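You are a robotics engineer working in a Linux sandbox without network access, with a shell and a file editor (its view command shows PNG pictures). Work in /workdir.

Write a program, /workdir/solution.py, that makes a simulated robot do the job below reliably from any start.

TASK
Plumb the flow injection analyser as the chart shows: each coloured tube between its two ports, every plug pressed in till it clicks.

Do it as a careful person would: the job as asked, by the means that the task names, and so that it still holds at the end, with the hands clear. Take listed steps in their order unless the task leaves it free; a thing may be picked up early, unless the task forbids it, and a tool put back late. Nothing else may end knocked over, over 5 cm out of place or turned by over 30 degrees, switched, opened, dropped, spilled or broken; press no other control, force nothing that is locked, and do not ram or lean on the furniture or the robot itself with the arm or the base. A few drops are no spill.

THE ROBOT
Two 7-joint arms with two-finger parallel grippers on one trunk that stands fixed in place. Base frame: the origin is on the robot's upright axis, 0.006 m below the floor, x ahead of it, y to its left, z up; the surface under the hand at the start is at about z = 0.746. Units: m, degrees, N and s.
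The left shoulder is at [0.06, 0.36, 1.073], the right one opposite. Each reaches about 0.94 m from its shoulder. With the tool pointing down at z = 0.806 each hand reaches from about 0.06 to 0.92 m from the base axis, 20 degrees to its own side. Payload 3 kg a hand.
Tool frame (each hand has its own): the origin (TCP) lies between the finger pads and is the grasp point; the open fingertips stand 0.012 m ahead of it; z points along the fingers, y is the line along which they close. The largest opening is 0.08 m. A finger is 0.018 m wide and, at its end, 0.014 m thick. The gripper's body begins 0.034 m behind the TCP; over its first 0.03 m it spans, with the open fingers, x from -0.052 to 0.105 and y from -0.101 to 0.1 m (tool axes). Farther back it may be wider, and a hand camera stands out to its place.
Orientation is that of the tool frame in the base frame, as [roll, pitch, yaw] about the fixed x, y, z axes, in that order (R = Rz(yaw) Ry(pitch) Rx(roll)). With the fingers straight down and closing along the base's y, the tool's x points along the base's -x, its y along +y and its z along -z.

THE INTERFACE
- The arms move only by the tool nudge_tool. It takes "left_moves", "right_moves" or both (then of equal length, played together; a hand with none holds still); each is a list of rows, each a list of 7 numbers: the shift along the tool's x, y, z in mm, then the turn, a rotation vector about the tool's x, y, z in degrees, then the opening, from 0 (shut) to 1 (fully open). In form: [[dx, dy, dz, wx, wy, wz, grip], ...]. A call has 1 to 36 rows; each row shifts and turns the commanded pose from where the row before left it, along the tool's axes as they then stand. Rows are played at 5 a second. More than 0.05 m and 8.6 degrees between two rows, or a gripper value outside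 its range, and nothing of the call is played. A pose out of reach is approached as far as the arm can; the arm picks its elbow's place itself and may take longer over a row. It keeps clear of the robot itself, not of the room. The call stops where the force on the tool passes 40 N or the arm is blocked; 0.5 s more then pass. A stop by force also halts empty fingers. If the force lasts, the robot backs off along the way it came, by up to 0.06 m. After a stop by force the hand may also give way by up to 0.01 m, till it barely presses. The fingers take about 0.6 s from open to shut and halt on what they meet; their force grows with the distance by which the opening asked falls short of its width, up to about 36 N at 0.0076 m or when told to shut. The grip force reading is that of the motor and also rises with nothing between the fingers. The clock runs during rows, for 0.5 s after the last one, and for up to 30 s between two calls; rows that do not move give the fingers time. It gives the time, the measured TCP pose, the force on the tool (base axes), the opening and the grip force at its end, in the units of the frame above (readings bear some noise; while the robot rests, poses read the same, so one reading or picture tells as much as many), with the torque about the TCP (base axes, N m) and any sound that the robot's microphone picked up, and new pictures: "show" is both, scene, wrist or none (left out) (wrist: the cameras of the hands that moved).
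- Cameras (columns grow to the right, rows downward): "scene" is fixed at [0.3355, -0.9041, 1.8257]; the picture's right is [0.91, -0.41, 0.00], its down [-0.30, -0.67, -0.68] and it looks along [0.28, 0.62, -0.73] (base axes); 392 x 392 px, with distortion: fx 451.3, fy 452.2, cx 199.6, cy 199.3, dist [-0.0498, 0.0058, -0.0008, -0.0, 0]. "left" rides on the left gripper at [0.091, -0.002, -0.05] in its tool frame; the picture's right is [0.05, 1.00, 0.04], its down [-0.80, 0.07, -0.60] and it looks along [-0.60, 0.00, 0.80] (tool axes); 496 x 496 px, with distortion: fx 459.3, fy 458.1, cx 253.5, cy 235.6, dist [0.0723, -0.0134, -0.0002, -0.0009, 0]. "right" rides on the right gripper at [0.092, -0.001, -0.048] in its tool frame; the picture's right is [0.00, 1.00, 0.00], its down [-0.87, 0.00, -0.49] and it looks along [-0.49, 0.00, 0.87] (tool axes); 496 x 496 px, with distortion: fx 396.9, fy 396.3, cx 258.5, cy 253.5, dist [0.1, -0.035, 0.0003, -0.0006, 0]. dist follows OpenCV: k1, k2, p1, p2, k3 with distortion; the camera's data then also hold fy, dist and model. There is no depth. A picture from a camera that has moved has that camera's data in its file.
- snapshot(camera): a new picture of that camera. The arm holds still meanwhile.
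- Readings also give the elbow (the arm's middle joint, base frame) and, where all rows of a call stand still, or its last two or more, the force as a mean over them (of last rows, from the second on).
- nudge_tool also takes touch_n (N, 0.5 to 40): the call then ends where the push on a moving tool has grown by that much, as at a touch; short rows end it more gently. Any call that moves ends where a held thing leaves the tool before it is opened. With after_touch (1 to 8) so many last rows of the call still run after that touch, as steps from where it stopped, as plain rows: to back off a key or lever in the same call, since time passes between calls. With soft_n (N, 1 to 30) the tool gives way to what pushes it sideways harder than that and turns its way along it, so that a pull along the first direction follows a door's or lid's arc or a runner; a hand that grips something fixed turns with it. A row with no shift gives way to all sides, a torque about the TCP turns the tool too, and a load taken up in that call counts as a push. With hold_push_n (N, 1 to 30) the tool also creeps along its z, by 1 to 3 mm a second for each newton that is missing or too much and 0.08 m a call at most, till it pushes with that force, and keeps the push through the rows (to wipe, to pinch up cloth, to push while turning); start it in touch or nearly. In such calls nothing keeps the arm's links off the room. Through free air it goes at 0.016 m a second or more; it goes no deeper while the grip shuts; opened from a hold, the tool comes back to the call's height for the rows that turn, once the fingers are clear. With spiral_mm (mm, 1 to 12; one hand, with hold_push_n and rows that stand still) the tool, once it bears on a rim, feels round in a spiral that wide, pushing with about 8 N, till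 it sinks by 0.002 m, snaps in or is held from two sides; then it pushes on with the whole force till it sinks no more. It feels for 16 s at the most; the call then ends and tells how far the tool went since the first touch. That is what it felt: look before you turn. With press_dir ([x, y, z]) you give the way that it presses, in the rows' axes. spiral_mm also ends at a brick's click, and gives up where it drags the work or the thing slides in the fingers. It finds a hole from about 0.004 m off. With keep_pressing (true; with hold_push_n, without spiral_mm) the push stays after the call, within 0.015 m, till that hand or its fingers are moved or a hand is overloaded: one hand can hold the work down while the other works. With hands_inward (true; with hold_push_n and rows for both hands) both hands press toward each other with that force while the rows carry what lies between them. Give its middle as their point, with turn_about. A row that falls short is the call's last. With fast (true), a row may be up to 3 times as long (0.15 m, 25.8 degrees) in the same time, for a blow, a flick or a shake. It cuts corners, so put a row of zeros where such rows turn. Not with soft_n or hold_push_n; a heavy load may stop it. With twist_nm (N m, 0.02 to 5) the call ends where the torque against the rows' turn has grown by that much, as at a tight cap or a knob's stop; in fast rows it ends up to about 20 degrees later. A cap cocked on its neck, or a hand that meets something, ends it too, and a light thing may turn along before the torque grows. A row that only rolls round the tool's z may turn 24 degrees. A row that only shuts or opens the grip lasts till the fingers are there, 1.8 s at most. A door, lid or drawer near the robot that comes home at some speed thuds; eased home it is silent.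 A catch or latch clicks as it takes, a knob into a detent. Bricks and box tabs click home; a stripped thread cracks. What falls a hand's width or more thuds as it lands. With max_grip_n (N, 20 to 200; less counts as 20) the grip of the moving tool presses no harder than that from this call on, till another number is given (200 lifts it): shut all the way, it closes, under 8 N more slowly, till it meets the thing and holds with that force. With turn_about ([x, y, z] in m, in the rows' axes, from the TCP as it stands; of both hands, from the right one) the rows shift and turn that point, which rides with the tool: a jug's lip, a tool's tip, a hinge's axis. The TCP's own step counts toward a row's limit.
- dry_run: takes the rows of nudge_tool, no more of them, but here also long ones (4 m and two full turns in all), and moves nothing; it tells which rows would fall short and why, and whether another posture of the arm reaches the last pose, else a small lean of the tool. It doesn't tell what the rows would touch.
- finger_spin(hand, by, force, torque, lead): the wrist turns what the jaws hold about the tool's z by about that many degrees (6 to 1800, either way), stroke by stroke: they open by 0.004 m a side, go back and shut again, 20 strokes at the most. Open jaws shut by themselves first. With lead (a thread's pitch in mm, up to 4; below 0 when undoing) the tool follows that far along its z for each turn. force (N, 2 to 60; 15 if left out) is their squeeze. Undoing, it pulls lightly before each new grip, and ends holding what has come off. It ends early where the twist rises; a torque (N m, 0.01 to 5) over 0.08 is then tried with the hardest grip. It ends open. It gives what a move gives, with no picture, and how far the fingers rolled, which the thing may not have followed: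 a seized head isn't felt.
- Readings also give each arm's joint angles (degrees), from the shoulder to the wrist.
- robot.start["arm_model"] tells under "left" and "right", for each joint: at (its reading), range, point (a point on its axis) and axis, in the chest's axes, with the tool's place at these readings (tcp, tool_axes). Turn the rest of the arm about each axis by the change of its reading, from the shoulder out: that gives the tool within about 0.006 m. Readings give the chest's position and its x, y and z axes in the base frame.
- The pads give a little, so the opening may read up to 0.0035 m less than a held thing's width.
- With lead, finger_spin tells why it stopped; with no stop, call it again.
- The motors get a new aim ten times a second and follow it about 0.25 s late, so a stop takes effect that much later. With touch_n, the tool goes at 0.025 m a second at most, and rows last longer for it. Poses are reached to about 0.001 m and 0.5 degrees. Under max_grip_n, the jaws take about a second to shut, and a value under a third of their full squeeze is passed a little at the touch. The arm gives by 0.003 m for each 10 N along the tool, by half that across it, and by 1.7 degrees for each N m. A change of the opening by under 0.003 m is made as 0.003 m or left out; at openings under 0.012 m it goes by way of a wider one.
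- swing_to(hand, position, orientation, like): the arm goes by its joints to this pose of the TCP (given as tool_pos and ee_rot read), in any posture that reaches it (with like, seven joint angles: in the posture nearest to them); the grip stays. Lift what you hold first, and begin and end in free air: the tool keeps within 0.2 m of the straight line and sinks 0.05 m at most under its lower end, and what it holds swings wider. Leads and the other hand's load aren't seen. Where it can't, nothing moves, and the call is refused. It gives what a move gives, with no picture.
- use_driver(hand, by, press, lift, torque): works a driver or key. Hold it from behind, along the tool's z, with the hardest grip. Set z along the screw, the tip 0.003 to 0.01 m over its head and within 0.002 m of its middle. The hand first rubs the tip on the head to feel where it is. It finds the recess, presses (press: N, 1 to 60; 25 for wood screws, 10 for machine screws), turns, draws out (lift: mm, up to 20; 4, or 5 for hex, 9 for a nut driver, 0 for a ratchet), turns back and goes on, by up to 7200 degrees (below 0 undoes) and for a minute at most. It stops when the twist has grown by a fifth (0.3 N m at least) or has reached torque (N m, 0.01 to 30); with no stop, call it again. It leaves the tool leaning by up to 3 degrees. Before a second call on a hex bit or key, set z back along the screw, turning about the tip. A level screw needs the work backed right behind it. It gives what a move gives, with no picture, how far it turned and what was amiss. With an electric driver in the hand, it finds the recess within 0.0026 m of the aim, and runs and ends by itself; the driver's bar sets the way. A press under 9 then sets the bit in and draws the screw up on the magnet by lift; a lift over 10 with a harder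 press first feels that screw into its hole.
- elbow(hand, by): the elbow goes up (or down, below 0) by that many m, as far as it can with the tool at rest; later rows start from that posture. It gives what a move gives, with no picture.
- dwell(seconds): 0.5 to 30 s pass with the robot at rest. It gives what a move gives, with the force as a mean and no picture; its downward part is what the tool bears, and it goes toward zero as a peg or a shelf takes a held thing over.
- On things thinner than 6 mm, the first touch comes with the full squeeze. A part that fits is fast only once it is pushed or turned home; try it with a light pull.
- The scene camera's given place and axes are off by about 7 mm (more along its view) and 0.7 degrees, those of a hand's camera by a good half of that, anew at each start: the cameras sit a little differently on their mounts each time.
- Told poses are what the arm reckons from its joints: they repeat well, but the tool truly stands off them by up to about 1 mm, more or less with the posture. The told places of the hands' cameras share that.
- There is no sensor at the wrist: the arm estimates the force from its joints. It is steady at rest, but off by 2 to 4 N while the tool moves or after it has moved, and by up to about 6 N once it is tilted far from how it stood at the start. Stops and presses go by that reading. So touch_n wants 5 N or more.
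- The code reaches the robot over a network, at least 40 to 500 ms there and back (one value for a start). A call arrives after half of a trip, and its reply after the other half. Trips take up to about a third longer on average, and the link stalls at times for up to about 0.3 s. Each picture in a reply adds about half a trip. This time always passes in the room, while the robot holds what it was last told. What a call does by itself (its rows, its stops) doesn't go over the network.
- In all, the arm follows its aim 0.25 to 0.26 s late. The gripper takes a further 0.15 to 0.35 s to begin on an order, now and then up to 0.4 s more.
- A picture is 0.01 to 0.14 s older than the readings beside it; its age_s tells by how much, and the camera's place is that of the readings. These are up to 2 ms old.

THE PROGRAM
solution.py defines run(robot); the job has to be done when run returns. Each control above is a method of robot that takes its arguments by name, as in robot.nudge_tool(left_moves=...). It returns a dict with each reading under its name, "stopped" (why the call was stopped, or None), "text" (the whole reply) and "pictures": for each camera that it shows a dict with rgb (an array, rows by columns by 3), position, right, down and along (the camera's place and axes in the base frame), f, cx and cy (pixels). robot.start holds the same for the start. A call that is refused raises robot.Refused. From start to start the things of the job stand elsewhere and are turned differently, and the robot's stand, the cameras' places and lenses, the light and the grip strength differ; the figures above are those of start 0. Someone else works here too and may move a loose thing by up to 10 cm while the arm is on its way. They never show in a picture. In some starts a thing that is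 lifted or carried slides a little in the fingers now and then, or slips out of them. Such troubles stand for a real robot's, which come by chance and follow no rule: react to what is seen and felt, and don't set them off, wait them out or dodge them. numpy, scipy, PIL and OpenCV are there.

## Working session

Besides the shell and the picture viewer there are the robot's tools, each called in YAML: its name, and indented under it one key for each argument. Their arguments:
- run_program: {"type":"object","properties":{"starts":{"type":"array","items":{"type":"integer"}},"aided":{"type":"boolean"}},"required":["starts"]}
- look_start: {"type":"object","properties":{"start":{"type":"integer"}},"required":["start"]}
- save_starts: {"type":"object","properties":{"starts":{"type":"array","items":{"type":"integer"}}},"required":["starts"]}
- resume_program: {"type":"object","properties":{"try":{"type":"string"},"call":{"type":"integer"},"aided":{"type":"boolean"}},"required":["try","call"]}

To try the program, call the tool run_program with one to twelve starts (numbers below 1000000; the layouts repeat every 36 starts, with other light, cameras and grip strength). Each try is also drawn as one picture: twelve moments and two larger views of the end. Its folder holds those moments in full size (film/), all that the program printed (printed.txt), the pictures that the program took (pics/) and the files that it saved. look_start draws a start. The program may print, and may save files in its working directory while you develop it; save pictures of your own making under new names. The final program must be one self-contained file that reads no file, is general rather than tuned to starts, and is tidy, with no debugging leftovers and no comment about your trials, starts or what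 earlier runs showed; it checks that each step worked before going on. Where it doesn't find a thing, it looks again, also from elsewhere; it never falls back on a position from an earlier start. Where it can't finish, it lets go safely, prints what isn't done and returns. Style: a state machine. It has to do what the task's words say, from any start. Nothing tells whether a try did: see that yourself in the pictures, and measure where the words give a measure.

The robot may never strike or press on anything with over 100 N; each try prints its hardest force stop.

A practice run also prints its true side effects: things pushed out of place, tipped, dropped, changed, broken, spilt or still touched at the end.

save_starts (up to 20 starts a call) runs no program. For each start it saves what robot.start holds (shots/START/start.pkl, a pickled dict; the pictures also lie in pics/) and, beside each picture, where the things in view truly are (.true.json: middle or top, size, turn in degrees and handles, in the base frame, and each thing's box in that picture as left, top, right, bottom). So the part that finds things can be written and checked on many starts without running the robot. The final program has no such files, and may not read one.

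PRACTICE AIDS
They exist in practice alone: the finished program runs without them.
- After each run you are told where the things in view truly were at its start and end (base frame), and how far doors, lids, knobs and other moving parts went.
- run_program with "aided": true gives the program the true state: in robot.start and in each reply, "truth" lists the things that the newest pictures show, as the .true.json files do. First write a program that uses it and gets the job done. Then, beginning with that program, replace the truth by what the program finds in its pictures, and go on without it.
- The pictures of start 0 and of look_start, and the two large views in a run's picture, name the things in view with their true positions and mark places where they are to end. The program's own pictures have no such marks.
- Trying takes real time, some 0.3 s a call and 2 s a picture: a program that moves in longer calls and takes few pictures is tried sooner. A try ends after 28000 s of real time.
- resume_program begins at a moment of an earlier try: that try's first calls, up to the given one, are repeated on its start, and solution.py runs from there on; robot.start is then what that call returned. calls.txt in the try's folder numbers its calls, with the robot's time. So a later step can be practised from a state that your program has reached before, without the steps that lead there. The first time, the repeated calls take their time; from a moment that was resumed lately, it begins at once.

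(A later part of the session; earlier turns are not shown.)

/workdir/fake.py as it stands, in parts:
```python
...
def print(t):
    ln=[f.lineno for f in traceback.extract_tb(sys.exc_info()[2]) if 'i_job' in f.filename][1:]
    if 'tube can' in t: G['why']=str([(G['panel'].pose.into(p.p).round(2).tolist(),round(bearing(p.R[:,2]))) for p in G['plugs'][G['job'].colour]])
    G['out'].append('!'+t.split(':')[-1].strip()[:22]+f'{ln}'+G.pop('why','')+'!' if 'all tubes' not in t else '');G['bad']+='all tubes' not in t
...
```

run_program:
  starts: [24,25,26,27,28,29,30,31,32,33,34,35]
  aided: false

```text
start 24: the program ran to its end; ended at 1490 s after 847 calls; force stops 0; side effects: none; picture: runs/024_start24/film.png
truly, at the start (base frame, m): blue tube middle [0.692, -0.394, 0.746]; blue luer plug middle [0.736, -0.336, 0.75], turned -57.0 degrees; blue luer plug middle [0.763, -0.376, 0.75], turned -57.0 degrees; yellow tube middle [0.526, -0.349, 0.748]; yellow luer plug middle [0.571, -0.293, 0.75], turned -59.0 degrees; yellow luer plug middle [0.597, -0.333, 0.75], turned -59.0 degrees; red tube middle [0.634, 0.206, 0.746]; red luer plug middle [0.702, 0.23, 0.75], turned -90.0 degrees; red luer plug middle [0.702, 0.182, 0.75], turned -90.0 degrees; green tube middle [0.433, 0.2, 0.746]; green luer plug middle [0.5, 0.229, 0.75], turned -87.0 degrees; orange tube middle [0.557, -0.392, 0.746]; orange luer plug middle [0.626, -0.41, 0.75], turned -124.0 degrees; orange luer plug middle [0.6, -0.45, 0.75], turned -124.0 degrees; purple tube middle [0.68, 0.317, 0.746]; purple luer plug middle [0.745, 0.347, 0.75], turned -85.0 degrees
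truly, at the end (base frame, m): blue tube middle [0.743, 0.026, 0.825]; blue luer plug middle [0.701, 0.004, 0.798], turned 160.0 degrees; blue luer plug middle [0.719, 0.071, 0.798], turned -16.0 degrees; yellow tube middle [0.697, 0.044, 0.823]; yellow luer plug middle [0.654, 0.017, 0.799], turned 171.0 degrees; yellow luer plug middle [0.672, 0.084, 0.798], turned 44.0 degrees; red tube middle [0.656, 0.025, 0.829]; red luer plug middle [0.636, -0.05, 0.799], turned 147.0 degrees; red luer plug middle [0.624, 0.096, 0.799], turned 13.0 degrees; green tube middle [0.654, -0.006, 0.856]; green luer plug middle [0.606, 0.03, 0.798], turned -69.0 degrees; green luer plug middle [0.683, -0.063, 0.799], turned 147.0 degrees; orange tube middle [0.606, -0.105, 0.841]; orange luer plug middle [0.588, -0.038, 0.799], turned 56.0 degrees; orange luer plug middle [0.665, -0.13, 0.799], turned 33.0 degrees; purple tube middle [0.652, -0.135, 0.83]
all tubes are plumbed

start 25: the program ran to its end; ended at 1362 s after 892 calls; force stops 0; side effects: none; picture: runs/024_start25/film.png
truly, at the start (base frame, m): blue tube middle [0.67, -0.283, 0.748]; blue luer plug middle [0.74, -0.287, 0.752], turned -110.0 degrees; blue luer plug middle [0.723, -0.332, 0.752], turned -110.0 degrees; yellow tube middle [0.558, -0.242, 0.748]; yellow luer plug middle [0.625, -0.268, 0.752], turned -131.0 degrees; yellow luer plug middle [0.594, -0.305, 0.752], turned -131.0 degrees; red tube middle [0.832, 0.163, 0.748]; red luer plug middle [0.903, 0.148, 0.752], turned -122.0 degrees; red luer plug middle [0.877, 0.107, 0.752], turned -122.0 degrees; green tube middle [0.566, 0.293, 0.748]; green luer plug middle [0.635, 0.271, 0.752], turned -128.0 degrees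; green luer plug middle [0.606, 0.233, 0.752], turned -128.0 degrees; orange tube middle [0.658, -0.429, 0.748]; orange luer plug middle [0.719, -0.39, 0.752], turned -77.0 degrees; orange luer plug middle [0.73, -0.437, 0.752], turned -77.0 degrees; purple tube middle [0.731, 0.293, 0.748]
truly, at the end (base frame, m): blue tube middle [0.727, 0.067, 0.829]; blue luer plug middle [0.687, 0.035, 0.8], turned 168.0 degrees; blue luer plug middle [0.695, 0.104, 0.8], turned 53.0 degrees; yellow tube middle [0.677, 0.07, 0.827]; yellow luer plug middle [0.638, 0.041, 0.8], turned 158.0 degrees; yellow luer plug middle [0.646, 0.11, 0.8], turned 38.0 degrees; red tube middle [0.61, 0.041, 0.839]; red luer plug middle [0.597, 0.116, 0.801], turned -46.0 degrees; red luer plug middle [0.63, -0.028, 0.8], turned 127.0 degrees; green tube middle [0.656, 0.026, 0.832]; green luer plug middle [0.679, -0.034, 0.801], turned 145.0 degrees; green luer plug middle [0.589, 0.047, 0.801], turned 27.0 degrees; orange tube middle [0.61, -0.087, 0.846]; orange luer plug middle [0.581, -0.022, 0.8], turned 65.0 degrees; orange luer plug middle [0.671, -0.103, 0.8], turned 49.0 degrees; purple tube middle [0.674, -0.129, 0.832]
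all tubes are plumbed

start 26: the program ran to its end; ended at 1330 s after 886 calls; force stops 0; side effects: none; picture: runs/024_start26/film.png
truly, at the start (base frame, m): blue tube middle [0.815, -0.331, 0.735]; blue luer plug middle [0.886, -0.316, 0.739], turned -98.0 degrees; blue luer plug middle [0.879, -0.364, 0.739], turned -98.0 degrees; yellow tube middle [0.533, -0.311, 0.735]; yellow luer plug middle [0.598, -0.279, 0.739], turned -84.0 degrees; yellow luer plug middle [0.603, -0.327, 0.739], turned -84.0 degrees; red tube middle [0.736, 0.159, 0.735]; red luer plug middle [0.774, 0.22, 0.739], turned -51.0 degrees; red luer plug middle [0.804, 0.183, 0.739], turned -51.0 degrees; green tube middle [0.608, 0.189, 0.735]; green luer plug middle [0.68, 0.192, 0.739], turned -107.0 degrees; green luer plug middle [0.666, 0.146, 0.739], turned -107.0 degrees; orange tube middle [0.615, -0.338, 0.735]; orange luer plug middle [0.684, -0.359, 0.739], turned -127.0 degrees; orange luer plug middle [0.655, -0.397, 0.739], turned -127.0 degrees; purple tube middle [0.78, 0.369, 0.735]
truly, at the end (base frame, m): blue tube middle [0.753, 0.056, 0.828]; blue luer plug middle [0.734, 0.073, 0.787], turned 92.0 degrees; blue luer plug middle [0.737, 0.005, 0.787], turned 120.0 degrees; yellow tube middle [0.721, 0.035, 0.823]; yellow luer plug middle [0.688, 0.002, 0.787], turned 172.0 degrees; yellow luer plug middle [0.685, 0.071, 0.787], turned 39.0 degrees; red tube middle [0.688, 0.01, 0.82]; red luer plug middle [0.691, -0.066, 0.787], turned 149.0 degrees; red luer plug middle [0.636, 0.068, 0.787], turned 21.0 degrees; green tube middle [0.71, -0.011, 0.823]; green luer plug middle [0.74, -0.064, 0.787], turned 133.0 degrees; green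 luer plug middle [0.639, 0.0, 0.787], turned 32.0 degrees; orange tube middle [0.712, -0.082, 0.826]; orange luer plug middle [0.743, -0.133, 0.787], turned 100.0 degrees; orange luer plug middle [0.642, -0.069, 0.787], turned 21.0 degrees; purple tube middle [0.702, -0.193, 0.81]
all tubes are plumbed

start 27: the program ran to its end; ended at 1371 s after 922 calls; force stops 0; side effects: none; picture: runs/024_start27/film.png
truly, at the start (base frame, m): blue tube middle [0.671, -0.31, 0.748]; blue luer plug middle [0.744, -0.309, 0.752], turned -108.0 degrees; blue luer plug middle [0.729, -0.354, 0.752], turned -108.0 degrees; yellow tube middle [0.553, -0.261, 0.748]; yellow luer plug middle [0.621, -0.283, 0.752], turned -127.0 degrees; yellow luer plug middle [0.592, -0.321, 0.752], turned -127.0 degrees; red tube middle [0.751, 0.183, 0.748]; red luer plug middle [0.819, 0.208, 0.752], turned -89.0 degrees; red luer plug middle [0.82, 0.16, 0.752], turned -89.0 degrees; green tube middle [0.523, 0.18, 0.748]; green luer plug middle [0.588, 0.21, 0.752], turned -85.0 degrees; green luer plug middle [0.592, 0.162, 0.752], turned -85.0 degrees; orange tube middle [0.502, -0.352, 0.748]; orange luer plug middle [0.572, -0.367, 0.752], turned -122.0 degrees; orange luer plug middle [0.547, -0.408, 0.752], turned -122.0 degrees; purple tube middle [0.688, 0.287, 0.748]
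truly, at the end (base frame, m): blue tube middle [0.761, 0.019, 0.846]; blue luer plug middle [0.741, 0.067, 0.8], turned 50.0 degrees; blue luer plug middle [0.724, 0.002, 0.798], turned -132.0 degrees; yellow tube middle [0.721, 0.04, 0.824]; yellow luer plug middle [0.677, 0.014, 0.799], turned 157.0 degrees; yellow luer plug middle [0.695, 0.079, 0.798], turned 38.0 degrees; red tube middle [0.68, 0.024, 0.83]; red luer plug middle [0.66, -0.05, 0.798], turned -147.0 degrees; red luer plug middle [0.648, 0.091, 0.799], turned 69.0 degrees; green tube middle [0.657, -0.035, 0.834]; green luer plug middle [0.631, 0.027, 0.798], turned 147.0 degrees; green luer plug middle [0.706, -0.063, 0.799], turned 19.0 degrees; orange tube middle [0.675, -0.07, 0.835]; orange luer plug middle [0.689, -0.128, 0.799], turned 111.0 degrees; orange luer plug middle [0.614, -0.038, 0.798], turned -20.0 degrees; purple tube middle [0.682, -0.135, 0.844]
green, catch: the hanging plug has swung away
green, catch: the hanging plug has swung away
green, catch: the hanging plug has swung away
all tubes are plumbed

start 28: the program ran to its end; ended at 1513 s after 1001 calls; force stops 0; side effects: none; picture: runs/024_start28/film.png
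truly, at the start (base frame, m): blue tube middle [0.651, -0.397, 0.74]; blue luer plug middle [0.724, -0.394, 0.744], turned -107.0 degrees; blue luer plug middle [0.709, -0.44, 0.744], turned -107.0 degrees; yellow tube middle [0.422, -0.341, 0.74]; yellow luer plug middle [0.494, -0.34, 0.744], turned -109.0 degrees; yellow luer plug middle [0.478, -0.386, 0.744], turned -109.0 degrees; red tube middle [0.729, 0.16, 0.74]; red luer plug middle [0.8, 0.148, 0.744], turned -119.0 degrees; red luer plug middle [0.776, 0.106, 0.744], turned -119.0 degrees; green tube middle [0.446, 0.03, 0.74]; green luer plug middle [0.516, 0.045, 0.744], turned -97.0 degrees; green luer plug middle [0.51, -0.002, 0.744], turned -97.0 degrees; orange tube middle [0.534, -0.529, 0.74]; orange luer plug middle [0.577, -0.471, 0.744], turned -57.0 degrees; orange luer plug middle [0.604, -0.512, 0.744], turned -57.0 degrees; purple tube middle [0.832, 0.124, 0.74]
truly, at the end (base frame, m): blue tube middle [0.74, -0.026, 0.82]; blue luer plug middle [0.704, -0.058, 0.791], turned 161.0 degrees; blue luer plug middle [0.703, 0.01, 0.792], turned 28.0 degrees; yellow tube middle [0.69, -0.026, 0.818]; yellow luer plug middle [0.655, -0.059, 0.792], turned 168.0 degrees; yellow luer plug middle [0.654, 0.009, 0.791], turned 38.0 degrees; red tube middle [0.611, -0.072, 0.821]; red luer plug middle [0.606, 0.008, 0.791], turned 48.0 degrees; red luer plug middle [0.656, -0.127, 0.791], turned 137.0 degrees; green tube middle [0.673, -0.069, 0.819]; green luer plug middle [0.705, -0.126, 0.791], turned 164.0 degrees; green luer plug middle [0.607, -0.06, 0.791], turned 42.0 degrees; orange tube middle [0.673, -0.146, 0.824]; orange luer plug middle [0.706, -0.194, 0.791], turned 162.0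 degrees; orange luer plug middle [0.608, -0.128, 0.791], turned -60.0 degrees; purple tube middle [0.703, -0.219, 0.821]
all tubes are plumbed

start 29: the program ran to its end; ended at 1288 s after 828 calls; force stops 0; side effects: none; picture: runs/024_start29/film.png
truly, at the start (base frame, m): blue tube middle [0.722, -0.379, 0.745]; blue luer plug middle [0.792, -0.369, 0.749], turned -99.0 degrees; blue luer plug middle [0.785, -0.417, 0.749], turned -99.0 degrees; yellow tube middle [0.559, -0.328, 0.745]; yellow luer plug middle [0.631, -0.332, 0.749], turned -113.0 degrees; yellow luer plug middle [0.612, -0.376, 0.749], turned -113.0 degrees; red tube middle [0.789, 0.079, 0.745]; red luer plug middle [0.843, 0.127, 0.749], turned -67.0 degrees; red luer plug middle [0.862, 0.083, 0.749], turned -67.0 degrees; green tube middle [0.588, 0.181, 0.745]; green luer plug middle [0.659, 0.163, 0.749], turned -122.0 degrees; green luer plug middle [0.633, 0.125, 0.749], turned -122.0 degrees; orange tube middle [0.646, -0.406, 0.745]; orange luer plug middle [0.721, -0.413, 0.749], turned -124.0 degrees; orange luer plug middle [0.694, -0.453, 0.749], turned -124.0 degrees; purple tube middle [0.71, 0.336, 0.745]
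truly, at the end (base frame, m): blue tube middle [0.775, -0.022, 0.825]; blue luer plug middle [0.731, -0.049, 0.796], turned 156.0 degrees; blue luer plug middle [0.747, 0.018, 0.797], turned 53.0 degrees; yellow tube middle [0.72, -0.023, 0.836]; yellow luer plug middle [0.699, 0.029, 0.796], turned 35.0 degrees; yellow luer plug middle [0.683, -0.038, 0.797], turned -111.0 degrees; red tube middle [0.649, -0.037, 0.825]; red luer plug middle [0.651, 0.041, 0.797], turned 9.0 degrees; red luer plug middle [0.667, -0.104, 0.796], turned 103.0 degrees; green tube middle [0.7, -0.055, 0.832]; green luer plug middle [0.715, -0.116, 0.797], turned 146.0 degrees; green luer plug middle [0.636, -0.026, 0.796], turned 15.0 degrees; orange tube middle [0.682, -0.124, 0.838]; orange luer plug middle [0.699, -0.183, 0.796], turned 138.0 degrees; orange luer plug middle [0.62, -0.093, 0.796], turned -16.0 degrees; purple tube middle [0.691, -0.191, 0.842]
all tubes are plumbed

start 30: the program ran to its end; ended at 1825 s after 1056 calls; force stops 0; side effects: none; picture: runs/024_start30/film.png
truly, at the start (base frame, m): blue tube middle [0.791, -0.353, 0.756]; blue luer plug middle [0.81, -0.325, 0.751], turned -63.0 degrees; blue luer plug middle [0.832, -0.368, 0.751], turned -63.0 degrees; yellow tube middle [0.56, -0.231, 0.748]; yellow luer plug middle [0.616, -0.187, 0.751], turned -71.0 degrees; yellow luer plug middle [0.631, -0.232, 0.751], turned -71.0 degrees; red tube middle [0.85, 0.194, 0.748]; red luer plug middle [0.911, 0.232, 0.751], turned -78.0 degrees; red luer plug middle [0.921, 0.185, 0.751], turned -78.0 degrees; green tube middle [0.602, 0.162, 0.748]; green luer plug middle [0.667, 0.191, 0.751], turned -86.0 degrees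; green luer plug middle [0.671, 0.143, 0.751], turned -86.0 degrees; orange tube middle [0.691, -0.321, 0.748]; orange luer plug middle [0.757, -0.294, 0.751], turned -87.0 degrees; orange luer plug middle [0.759, -0.342, 0.751], turned -87.0 degrees; purple tube middle [0.726, 0.26, 0.748]
truly, at the end (base frame, m): blue tube middle [0.797, 0.015, 0.827]; blue luer plug middle [0.797, 0.069, 0.797], turned 21.0 degrees; blue luer plug middle [0.805, 0.004, 0.797], turned 19.0 degrees; yellow tube middle [0.76, 0.021, 0.841]; yellow luer plug middle [0.758, -0.002, 0.797], turned 68.0 degrees; yellow luer plug middle [0.75, 0.064, 0.797], turned 150.0 degrees; red tube middle [0.723, -0.008, 0.805]; red luer plug middle [0.704, 0.059, 0.797], turned 139.0 degrees; red luer plug middle [0.765, -0.066, 0.797], turned 139.0 degrees; green tube middle [0.771, -0.029, 0.828]; green luer plug middle [0.811, -0.062, 0.797], turned 114.0 degrees; green luer plug middle [0.711, -0.006, 0.797], turned -73.0 degrees; orange tube middle [0.772, -0.09, 0.837]; orange luer plug middle [0.719, -0.072, 0.797], turned 122.0 degrees; orange luer plug middle [0.819, -0.126, 0.797], turned 167.0 degrees; purple tube middle [0.793, -0.146, 0.844]
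blue, pick: stopped in row 6 (right hand): the held thing left the tool; the commanded pose is now the measured one
blue, pick: the tube isn't where it seemed to lie
blue, hand_over: the plug has turned in the fingers
yellow, bring_first: stopped in row 6 (left hand): the held thing left the tool; the commanded pose is now the measured one
red, bring_first: the tube has slipped
green, pick: an arm fell short
green, pick: the jaws closed to 0.0 mm
all tubes are plumbed

start 31: the program ran to its end; ended at 1484 s after 872 calls; force stops 0; side effects: none; picture: runs/024_start31/film.png
truly, at the start (base frame, m): blue tube middle [0.652, -0.197, 0.739]; blue luer plug middle [0.711, -0.155, 0.743], turned -74.0 degrees; blue luer plug middle [0.724, -0.201, 0.743], turned -74.0 degrees; yellow tube middle [0.54, -0.086, 0.739]; yellow luer plug middle [0.612, -0.089, 0.743], turned -112.0 degrees; yellow luer plug middle [0.594, -0.134, 0.743], turned -112.0 degrees; red tube middle [0.849, 0.411, 0.739]; red luer plug middle [0.921, 0.405, 0.743], turned -114.0 degrees; red luer plug middle [0.902, 0.361, 0.743], turned -114.0 degrees; green tube middle [0.608, 0.443, 0.739]; green luer plug middle [0.68, 0.453, 0.743], turned -101.0 degrees; green luer plug middle [0.67, 0.406, 0.743], turned -101.0 degrees; orange tube middle [0.441, -0.187, 0.739]; orange luer plug middle [0.513, -0.192, 0.743], turned -114.0 degrees; orange luer plug middle [0.493, -0.236, 0.743], turned -114.0 degrees; purple tube middle [0.717, 0.55, 0.739]
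truly, at the end (base frame, m): blue tube middle [0.746, 0.183, 0.82]; blue luer plug middle [0.69, 0.184, 0.791], turned 138.0 degrees; blue luer plug middle [0.745, 0.225, 0.792], turned 49.0 degrees; yellow tube middle [0.716, 0.221, 0.826]; yellow luer plug middle [0.66, 0.223, 0.791], turned 124.0 degrees; yellow luer plug middle [0.715, 0.265, 0.791], turned 45.0 degrees; red tube middle [0.665, 0.229, 0.828]; red luer plug middle [0.686, 0.304, 0.791], turned -26.0 degrees; red luer plug middle [0.605, 0.181, 0.791], turned -146.0 degrees; green tube middle [0.662, 0.205, 0.825]; green luer plug middle [0.635, 0.142, 0.792], turned -137.0 degrees; green luer plug middle [0.631, 0.262, 0.791], turned 69.0 degrees; orange tube middle [0.607, 0.162, 0.828]; orange luer plug middle [0.58, 0.1, 0.792], turned 176.0 degrees; orange luer plug middle [0.575, 0.221, 0.791], turned 36.0 degrees; purple tube middle [0.519, 0.118, 0.811]
all tubes are plumbed

start 32: the program ran to its end; ended at 2758 s after 1404 calls; force stops 0; side effects: none; picture: runs/024_start32/film.png
truly, at the start (base frame, m): blue tube middle [0.755, -0.272, 0.737]; blue luer plug middle [0.822, -0.245, 0.741], turned -88.0 degrees; blue luer plug middle [0.824, -0.293, 0.741], turned -88.0 degrees; yellow tube middle [0.579, -0.29, 0.737]; yellow luer plug middle [0.651, -0.285, 0.741], turned -106.0 degrees; yellow luer plug middle [0.637, -0.331, 0.741], turned -106.0 degrees; red tube middle [0.765, 0.244, 0.737]; red luer plug middle [0.831, 0.272, 0.741], turned -86.0 degrees; red luer plug middle [0.834, 0.224, 0.741], turned -86.0 degrees; green tube middle [0.634, 0.235, 0.737]; green luer plug middle [0.705, 0.253, 0.741], turned -98.0 degrees; green luer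 plug middle [0.698, 0.205, 0.741], turned -98.0 degrees; orange tube middle [0.544, -0.415, 0.737]; orange luer plug middle [0.61, -0.387, 0.741], turned -86.0 degrees; orange luer plug middle [0.613, -0.435, 0.741], turned -86.0 degrees; purple tube middle [0.714, 0.32, 0.737]
truly, at the end (base frame, m): blue tube middle [0.747, 0.043, 0.819]; blue luer plug middle [0.723, 0.02, 0.787], turned 31.0 degrees; blue luer plug middle [0.708, 0.085, 0.787], turned 16.0 degrees; yellow tube middle [0.657, 0.016, 0.808]; yellow luer plug middle [0.662, 0.075, 0.788], turned 23.0 degrees; yellow luer plug middle [0.676, 0.01, 0.788], turned 33.0 degrees; red tube middle [0.658, 0.012, 0.822]; red luer plug middle [0.615, 0.065, 0.787], turned 41.0 degrees; red luer plug middle [0.69, -0.055, 0.789], turned 106.0 degrees; green tube middle [0.7, 0.003, 0.824]; green luer plug middle [0.737, -0.045, 0.787], turned 137.0 degrees; green luer plug middle [0.629, -0.001, 0.788], turned 57.0 degrees; orange tube middle [0.715, -0.068, 0.823]; orange luer plug middle [0.751, -0.111, 0.788], turned 113.0 degrees; orange luer plug middle [0.644, -0.066, 0.788], turned 16.0 degrees; purple tube middle [0.717, -0.16, 0.82]
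red, line_up: no straight way
red, catch: the hanging plug has swung away
red, catch: the hanging plug has swung away
red, catch: the jaws closed to 0.0 mm
red, pick: the tube has been moved
red, pick: the tube isn't where it seemed to lie
red, change_hands: stopped in row 7 (right hand): the held thing left the tool; the commanded pose is now the measured one
purple, bring_first: stopped in row 10 (right hand): the held thing left the tool; the commanded pose is now the measured one
black, pick: the jaws closed to 0.0 mm
black, pick: the jaws closed to 0.0 mm
black, pick: the jaws closed to 0.0 mm
black, pick: the jaws closed to 0.0 mm
black, pick: the jaws closed to 0.0 mm
black, pick: the jaws closed to 0.0 mm
black, pick: the jaws closed to 0.0 mm
black, pick: the jaws closed to 0.0 mm
black, pick: the jaws closed to 0.0 mm
black, pick: the jaws closed to 0.0 mm
black, pick: the jaws closed to 0.0 mm
black, pick: the jaws closed to 0.0 mm
black, pick: the jaws closed to 0.0 mm
black, pick: the jaws closed to 0.0 mm
black, pick: the jaws closed to 0.0 mm
black, pick: the jaws closed to 0.0 mm
black, pick: the jaws closed to 0.0 mm
black, pick: the jaws closed to 0.0 mm
black, pick: the jaws closed to 0.0 mm
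black, pick: the jaws closed to 0.0 mm
black, pick: the jaws closed to 0.0 mm
black, pick: the jaws closed to 0.0 mm
black, pick: the jaws closed to 0.0 mm
all tubes are plumbed

start 33: the program ran to its end; ended at 1610 s after 918 calls; force stops 0; side effects: none; picture: runs/024_start33/film.png
truly, at the start (base frame, m): blue tube middle [0.822, -0.221, 0.734]; blue luer plug middle [0.881, -0.202, 0.738], turned -73.0 degrees; blue luer plug middle [0.896, -0.248, 0.738], turned -73.0 degrees; yellow tube middle [0.496, -0.232, 0.734]; yellow luer plug middle [0.539, -0.174, 0.738], turned -56.0 degrees; yellow luer plug middle [0.566, -0.214, 0.738], turned -56.0 degrees; red tube middle [0.785, 0.299, 0.734]; red luer plug middle [0.843, 0.341, 0.738], turned -74.0 degrees; red luer plug middle [0.856, 0.295, 0.738], turned -74.0 degrees; green tube middle [0.507, 0.305, 0.734]; green luer plug middle [0.579, 0.312, 0.738], turned -104.0 degrees; green luer plug middle [0.567, 0.265, 0.738], turned -104.0 degrees; orange tube middle [0.725, -0.235, 0.734]; orange luer plug middle [0.793, -0.21, 0.738], turned -88.0 degrees; orange luer plug middle [0.793, -0.253, 0.738], turned -85.0 degrees; purple tube middle [0.664, 0.307, 0.734]
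truly, at the end (base frame, m): blue tube middle [0.746, 0.131, 0.828]; blue luer plug middle [0.718, 0.11, 0.787], turned 125.0 degrees; blue luer plug middle [0.716, 0.18, 0.787], turned 9.0 degrees; yellow tube middle [0.701, 0.144, 0.81]; yellow luer plug middle [0.668, 0.109, 0.787], turned 177.0 degrees; yellow luer plug middle [0.666, 0.179, 0.787], turned 39.0 degrees; red tube middle [0.623, 0.096, 0.814]; red luer plug middle [0.616, 0.177, 0.788], turned 66.0 degrees; red luer plug middle [0.67, 0.039, 0.787], turned 69.0 degrees; green tube middle [0.688, 0.097, 0.816]; green luer plug middle [0.72, 0.04, 0.787], turned 147.0 degrees; green luer plug middle [0.618, 0.108, 0.787], turned 42.0 degrees; orange tube middle [0.661, -0.022, 0.81]; orange luer plug middle [0.62, 0.038, 0.787], turned 71.0 degrees; orange luer plug middle [0.721, -0.029, 0.787], turned 36.0 degrees; purple tube middle [0.683, -0.072, 0.801]
orange, pick: the jaws closed to 0.0 mm
purple, bring_first: the tube has slipped
all tubes are plumbed

start 34: the program ran to its end; ended at 1307 s after 830 calls; force stops 0; side effects: none; picture: runs/024_start34/film.png
truly, at the start (base frame, m): blue tube middle [0.701, -0.302, 0.741]; blue luer plug middle [0.766, -0.296, 0.745], turned -117.0 degrees; blue luer plug middle [0.744, -0.338, 0.745], turned -117.0 degrees; yellow tube middle [0.502, -0.247, 0.741]; yellow luer plug middle [0.574, -0.246, 0.745], turned -109.0 degrees; yellow luer plug middle [0.559, -0.292, 0.745], turned -109.0 degrees; red tube middle [0.639, 0.204, 0.741]; red luer plug middle [0.702, 0.231, 0.745], turned -90.0 degrees; red luer plug middle [0.702, 0.183, 0.745], turned -90.0 degrees; green tube middle [0.46, 0.074, 0.741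]; green luer plug middle [0.523, 0.112, 0.745], turned -79.0 degrees; green luer plug middle [0.532, 0.065, 0.745], turned -79.0 degrees; orange tube middle [0.609, -0.346, 0.741]; orange luer plug middle [0.672, -0.312, 0.745], turned -81.0 degrees; orange luer plug middle [0.679, -0.359, 0.745], turned -81.0 degrees; purple tube middle [0.645, 0.327, 0.741]
truly, at the end (base frame, m): blue tube middle [0.78, 0.027, 0.83]; blue luer plug middle [0.776, 0.08, 0.794], turned 12.0 degrees; blue luer plug middle [0.779, 0.011, 0.794], turned 71.0 degrees; yellow tube middle [0.763, 0.043, 0.826]; yellow luer plug middle [0.729, 0.009, 0.793], turned 174.0 degrees; yellow luer plug middle [0.727, 0.078, 0.793], turned 38.0 degrees; red tube middle [0.705, 0.009, 0.804]; red luer plug middle [0.677, 0.077, 0.794], turned 101.0 degrees; red luer plug middle [0.732, -0.06, 0.793], turned 118.0 degrees; green tube middle [0.738, -0.004, 0.839]; green luer plug middle [0.68, 0.007, 0.793], turned -43.0 degrees; green luer plug middle [0.781, -0.059, 0.793], turned 138.0 degrees; orange tube middle [0.753, -0.078, 0.83]; orange luer plug middle [0.783, -0.128, 0.793], turned 100.0 degrees; orange luer plug middle [0.682, -0.062, 0.794], turned 6.0 degrees; purple tube middle [0.79, -0.149, 0.832]
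red, bring_first: the tube has slipped
all tubes are plumbed

start 35: the program ran to its end; ended at 1462 s after 943 calls; force stops 0; side effects: none; picture: runs/024_start35/film.png
truly, at the start (base frame, m): blue tube middle [0.76, -0.337, 0.743]; blue luer plug middle [0.813, -0.289, 0.746], turned -68.0 degrees; blue luer plug middle [0.832, -0.334, 0.746], turned -68.0 degrees; yellow tube middle [0.64, -0.339, 0.743]; yellow luer plug middle [0.709, -0.319, 0.746], turned -94.0 degrees; yellow luer plug middle [0.706, -0.367, 0.746], turned -94.0 degrees; red tube middle [0.667, 0.211, 0.743]; red luer plug middle [0.734, 0.236, 0.746], turned -89.0 degrees; red luer plug middle [0.735, 0.188, 0.746], turned -89.0 degrees; green tube middle [0.481, 0.155, 0.743]; green luer plug middle [0.538, 0.2, 0.746], turned -72.0 degrees; green luer plug middle [0.553, 0.154, 0.746], turned -72.0 degrees; orange tube middle [0.627, -0.467, 0.743]; orange luer plug middle [0.688, -0.431, 0.746], turned -80.0 degrees; orange luer plug middle [0.697, -0.478, 0.746], turned -80.0 degrees; purple tube middle [0.866, 0.313, 0.743]
truly, at the end (base frame, m): blue tube middle [0.784, 0.133, 0.811]; blue luer plug middle [0.758, 0.106, 0.792], turned -74.0 degrees; blue luer plug middle [0.771, 0.17, 0.792], turned 84.0 degrees; yellow tube middle [0.748, 0.135, 0.828]; yellow luer plug middle [0.712, 0.116, 0.792], turned 146.0 degrees; yellow luer plug middle [0.726, 0.18, 0.792], turned 29.0 degrees; red tube middle [0.717, 0.124, 0.821]; red luer plug middle [0.698, 0.052, 0.792], turned 139.0 degrees; red luer plug middle [0.68, 0.189, 0.792], turned 14.0 degrees; green tube middle [0.725, 0.113, 0.827]; green luer plug middle [0.744, 0.042,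 0.793], turned 154.0 degrees; green luer plug middle [0.666, 0.125, 0.793], turned 28.0 degrees; orange tube middle [0.666, 0.002, 0.82]; orange luer plug middle [0.652, 0.061, 0.792], turned -32.0 degrees; orange luer plug middle [0.73, -0.022, 0.792], turned -148.0 degrees; purple tube middle [0.73, -0.059, 0.817]
blue, hand_over: the plug has turned in the fingers
purple, hand_over: the plug has turned in the fingers
purple, hand_over: the plug has turned in the fingers
purple, line_up: no straight way
all tubes are plumbed
```

View /workdir/runs/024_start32/film.png

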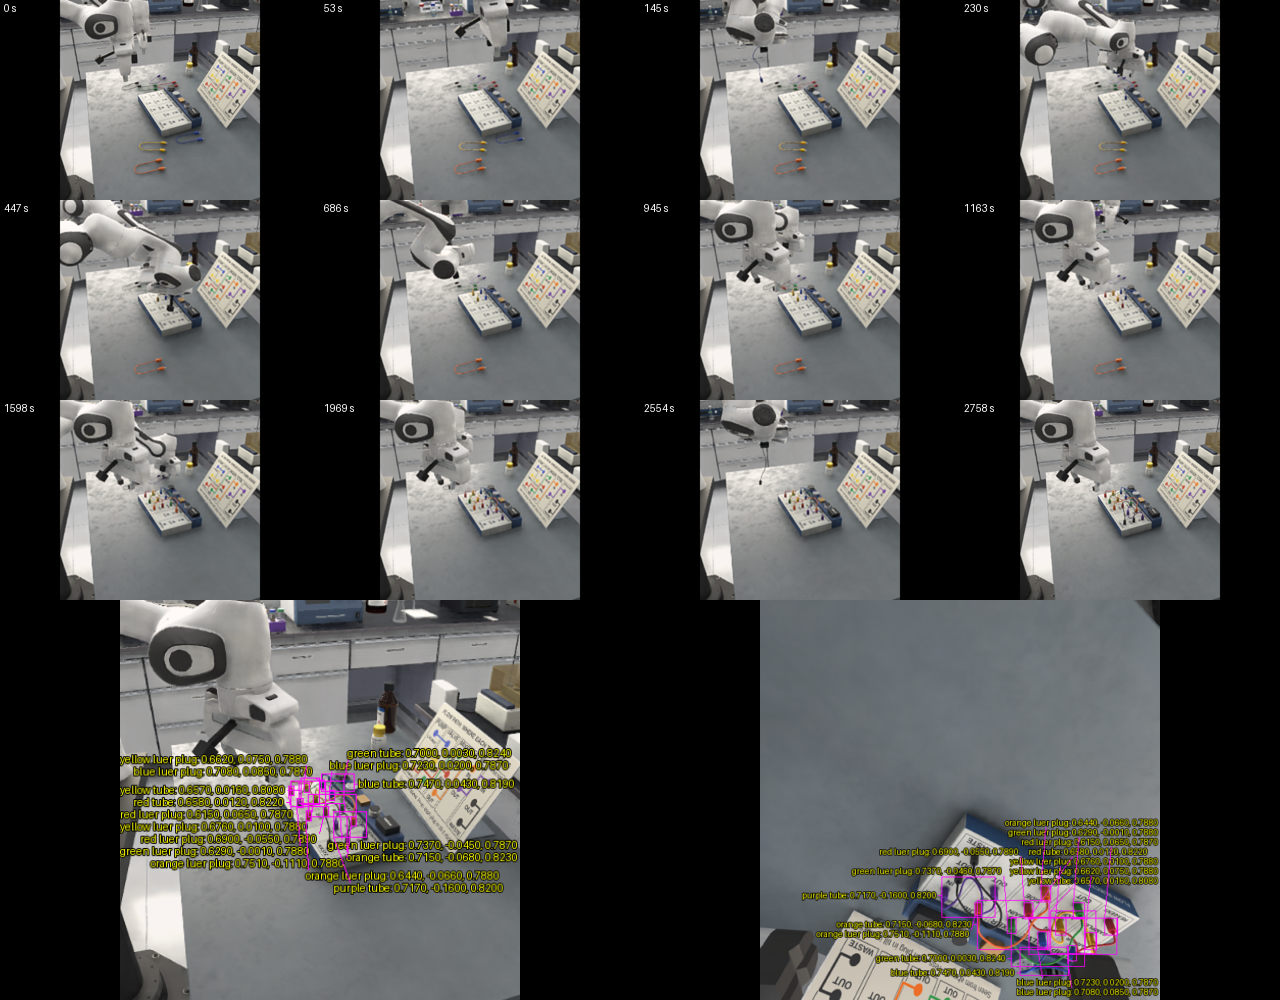

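```bash
cd /workdir && ls runs/024_start32 runs/024_start32/film && ls runs/024_start32/pics | tail -12 && head -c 1500 runs/024_start32/calls.txt && cat me.py && wc -l src/*
```

```text
runs/024_start32:
calls.txt
film
film.png
pics
printed.txt
solution.py

runs/024_start32/film:
00_0s.png
01_53s.png
02_145s.png
03_230s.png
04_447s.png
05_686s.png
06_945s.png
07_1163s.png
08_1598s.png
09_1969s.png
10_2554s.png
11_2758s.png
945_left.json
945_left.png
983_right.json
983_right.png
986_right.json
986_right.png
994_right.json
994_right.png
997_right.json
997_right.png
998_left.json
998_left.png
1 2.8 s nudge_tool
2 3.3 s snapshot
3 4.0 s snapshot
4 7.6 s nudge_tool
5 8.1 s snapshot
6 11.0 s nudge_tool
7 11.5 s snapshot
8 15.6 s nudge_tool
9 17.1 s swing_to
10 18.3 s swing_to
11 18.8 s snapshot
12 22.8 s nudge_tool
13 23.2 s snapshot
14 28.3 s nudge_tool
15 28.8 s snapshot
16 32.8 s nudge_tool
17 33.3 s snapshot
18 37.4 s nudge_tool
19 38.9 s swing_to
20 39.3 s snapshot
21 47.1 s nudge_tool
22 47.6 s snapshot
23 51.0 s nudge_tool
24 52.8 s swing_to
25 54.5 s swing_to
26 54.9 s snapshot
27 55.6 s snapshot
28 58.1 s swing_to
29 60.8 s nudge_tool
30 61.2 s snapshot
31 61.9 s snapshot
32 73.8 s nudge_tool
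33 74.2 s snapshot
34 79.9 s nudge_tool
35 82.3 s nudge_tool
36 82.8 s snapshot
37 85.2 s nudge_tool
38 87.6 s nudge_tool
39 89.2 s nudge_tool
40 90.8 s nudge_tool
41 93.6 s nudge_tool
42 95.6 s nudge_tool
43 97.0 s swing_to
44 102.6 s nudge_tool
45 104.3 s nudge_tool
46 104.8 s snapshot
47 107.5 s nudge_tool
48 108.0 s snapshot
49 111.1 s nudge_tool
50 113.7 s nudge_tool
51 114.2 s snapshot
52 116.6 s nudge_tool
53 117.1 s snapshot
54 120.1 s nudge_tool
55 121.6 s nudge_tool
56 124.0 s nudge_tool
57 126.4 s nudge_tool
58 128.0 s nudge_tool
59 130.4 s nudge_tool
60 137.0 s nudge_tool
61 137.5 s snapshot
62 140.4 s nudge_tool
63 144.0 s nudge_tool
64 144.6 s snapshot
65 146.8 s nudge_tool
66 148.5 s nudge_tool
67 150.1 s nudge_tool
68 152.2 s nudge_tool
69 158.8 s nudge_tool
70 160.6 s nudge_tool
71 161.0 s snapshot
72 163.7 s nudge_tool
73 164.2 s snapshot
74 168.2 s nu# me.py glob [k] : rectified end views
from off import *
ims=[]
for r in sorted(glob.glob('runs/'+sys.argv[1]),key=lambda s:int(s.split('start')[1])):
    d=state_of(r); P=d['panel']; vs=[U(f) for f in sorted(glob.glob(f'{r}/v*.pkl'))[-4:]]
    v=vs[int(sys.argv[2])] if len(sys.argv)>2 else min(vs,key=lambda v:angle_between(v.eye.p-P.pose.p,UP))
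    im=rect(v,P.pose.shifted(.02*UP),(-.12,.14),(-.23,.23),.0009,0)[::-1,::-1].copy()
    ims.append(label(im,f"{r[5:]} yaw {P.yaw:.0f} eye {P.pose.into(v.eye.p).round(2)}"))
save(tile(ims,3))
   168 src/a_base.py
   156 src/b_panel.py
    88 src/c_colour.py
   293 src/d_plug.py
    78 src/e_kin.py
    93 src/f_body.py
   252 src/g_rig.py
   165 src/h_plan.py
   773 src/i_job.py
   108 src/z_debug.py
  2174 total
```

```bash
cd /workdir && cat > fin.py <<'E'
# fin.py run : last four pictures, enlarged
import sys,glob,os,cv2,numpy as np
def last(r,n=4):
    fs=sorted(glob.glob(r+'/pics/*.png'),key=lambda f:int(os.path.basename(f).split('_')[0]))
    return fs[-n:]
for r in sorted(glob.glob('runs/'+sys.argv[1])):
    ims=[]
    for f in last(r):
        im=cv2.imread(f); im=cv2.resize(im,None,fx=1.6,fy=1.6,interpolation=cv2.INTER_CUBIC)
        cv2.putText(im,f[5:],(5,20),0,.6,(255,255,255),2); ims.append(im)
    cv2.imwrite(f"v/end{r.split('start')[1]}.png",np.vstack([np.hstack(ims[:2]),np.hstack(ims[2:])]))
    print(r,[os.path.basename(f) for f in last(r)])
E
python fin.py '024_start*'; cat runs/024_start32/pics/998_left.json; cat off.py
```

```text
runs/024_start24 ['898_left.png', '900_left.png', '904_right.png', '906_right.png']
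runs/024_start25 ['942_left.png', '944_left.png', '947_right.png', '949_right.png']
runs/024_start26 ['934_left.png', '936_left.png', '939_right.png', '941_right.png']
runs/024_start27 ['969_left.png', '971_left.png', '976_right.png', '980_right.png']
runs/024_start28 ['1055_left.png', '1057_left.png', '1059_right.png', '1061_right.png']
runs/024_start29 ['879_left.png', '881_left.png', '883_right.png', '885_right.png']
runs/024_start30 ['1111_left.png', '1113_left.png', '1115_right.png', '1118_right.png']
runs/024_start31 ['923_left.png', '925_left.png', '929_right.png', '931_right.png']
runs/024_start32 ['1468_left.png', '1470_left.png', '1473_right.png', '1475_right.png']
runs/024_start33 ['970_left.png', '972_left.png', '976_right.png', '978_right.png']
runs/024_start34 ['882_left.png', '884_left.png', '886_right.png', '888_right.png']
runs/024_start35 ['995_left.png', '997_left.png', '1000_right.png', '1002_right.png']
{"position": [0.6995, 0.1198, 0.8998], "right": [0.9979, 0.0386, -0.053], "down": [0.0605, -0.2321, 0.9708], "along": [0.0251, -0.9719, -0.234], "f": 453.1, "cx": 253.9, "cy": 233.1, "fy": 453.7, "dist": [0.0757, -0.0052, -0.0013, 0.0011, 0], "model": "radial", "age_s": 0.042}import glob,pickle,time,re,os,sys
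MODS=sorted(f for f in glob.glob('/workdir/src/[a-y]_*.py'))
for _f in MODS: exec(compile(open(_f).read(),_f,'exec'))
from PIL import Image
np.set_printoptions(precision=4,suppress=True,linewidth=200)
S7=[0,1,2,3,5,6,7,9,15,16,20,22]
def L(f): return pickle.load(open(f,'rb'))
def load7(s):
    pv,fx,tz=L(f'v/cal{s}.pkl')
    fs=sorted(glob.glob(f'runs/007_start{s}/*.pkl'))
    V=[View(L(f),h,fx[h]) for f in fs for h in [f.split('_')[-1][:-4]] if h in fx]
    return V,Panel(pv),tz
def save(im,f='v/a.png'): Image.fromarray(np.clip(im,0,255).astype(np.uint8)).save(f)
def rect(v,pose,xr,yr,res,grid=0.02):
    g=pose.out(level_grid(xr,yr,0,res)); im=np.ascontiguousarray(v.sample(g)*v.shows(g)[...,None]).astype(np.uint8)
    if grid:
        ov=im.copy()
        for t in np.arange(np.ceil(yr[0]/grid)*grid,yr[1],grid):
            u=int(round((t-yr[0])/res)); cv2.line(ov,(u,0),(u,9999),(0,255,255),1); cv2.putText(im,f'{t*1000:.0f}',(u,10),0,0.35,(255,0,0))
        for t in np.arange(np.ceil(xr[0]/grid)*grid,xr[1],grid):
            u=int(round((t-xr[0])/res)); cv2.line(ov,(0,u),(9999,u),(0,255,255),1); cv2.putText(im,f'{t*1000:.0f}',(0,u),0,0.35,(255,0,0))
        im=cv2.addWeighted(im,.8,ov,.2,0)
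    return im
def tile(ims,cols):
    ims=[np.dstack([i]*3) if i.ndim==2 else i for i in ims]
    ims=ims+[ims[0]*0]*(-len(ims)%cols)
    return np.vstack([np.hstack(ims[i:i+cols]) for i in range(0,len(ims),cols)])
def tool_of(st,h): return Pose(np.array(st[h+'_tool_pos']),Rotation.from_euler('xyz',st[h+'_ee_rot'],degrees=True).as_matrix())

def draw(w,plug,size=360,half=None,others=(),dots=True):
    v=w.view; c=v.project(plug.p+plug.R[:,2]*.004); half=half or max(12,0.026*v.focal[0]/norm(plug.p-v.eye.p))
    k=size/2/half; M=np.array([[k,0,size/2-k*c[0]],[0,k,size/2-k*c[1]]])
    im=cv2.warpAffine(v.rgb,M,(size,size),flags=cv2.INTER_CUBIC)
    if not dots: return im
    for q,col in [(o,(255,255,0)) for o in others]+[(plug,None)]:
        P=w.outline(q.p[None],q.R[None,:,2])[0][0]; wt=w.weights(q.p,q.R[:,2])
        for u,x in zip(v.project(P)*k+M[:,2],wt): cv2.circle(im,tuple(np.clip(u,-999,999).round().astype(int).tolist()),1 if col else 2,col or ((0,255,0) if x else (255,0,255)),-1)
    return im
def label(im,t):
    for i,l in enumerate(t.split('\n')):
        cv2.putText(im,l,(3,12+13*i),0,0.42,(0,0,0),3);cv2.putText(im,l,(3,12+13*i),0,0.42,(255,255,255),1)
    return im
class _U(pickle.Unpickler):
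    def persistent_load(self,n): return None if n=='_robot' else globals()[n]
def U(f): return _U(open(f,'rb')).load()
def state_of(run): return U(sorted(glob.glob(run+'/s[0-9]*.pkl'))[-1])[0]
def witnesses(run,rec,st):
    ws=[]
    for n,eye in rec['views']:
        v=U(f'{run}/v{n:04d}.pkl'); v.eye=eye; ws.append((AirWitness if rec['kind'] in('hang','swung') else Witness)(v,st['palettes'][v.hand],rec['colour'],st['panel'].scale))
    return ws
def moves(run):
    f=open(run+'/moves.pkl','rb');out=[]
    while True:
        try: out.append(_U(f).load())
        except EOFError: return out
if os.environ.get('ONE'):
    def relocate(ws,g):
        r=fit_plug(ws[:1],g,SWUNG,4);return r._replace(plug=sharpen(ws[:1],r.plug,0))
```

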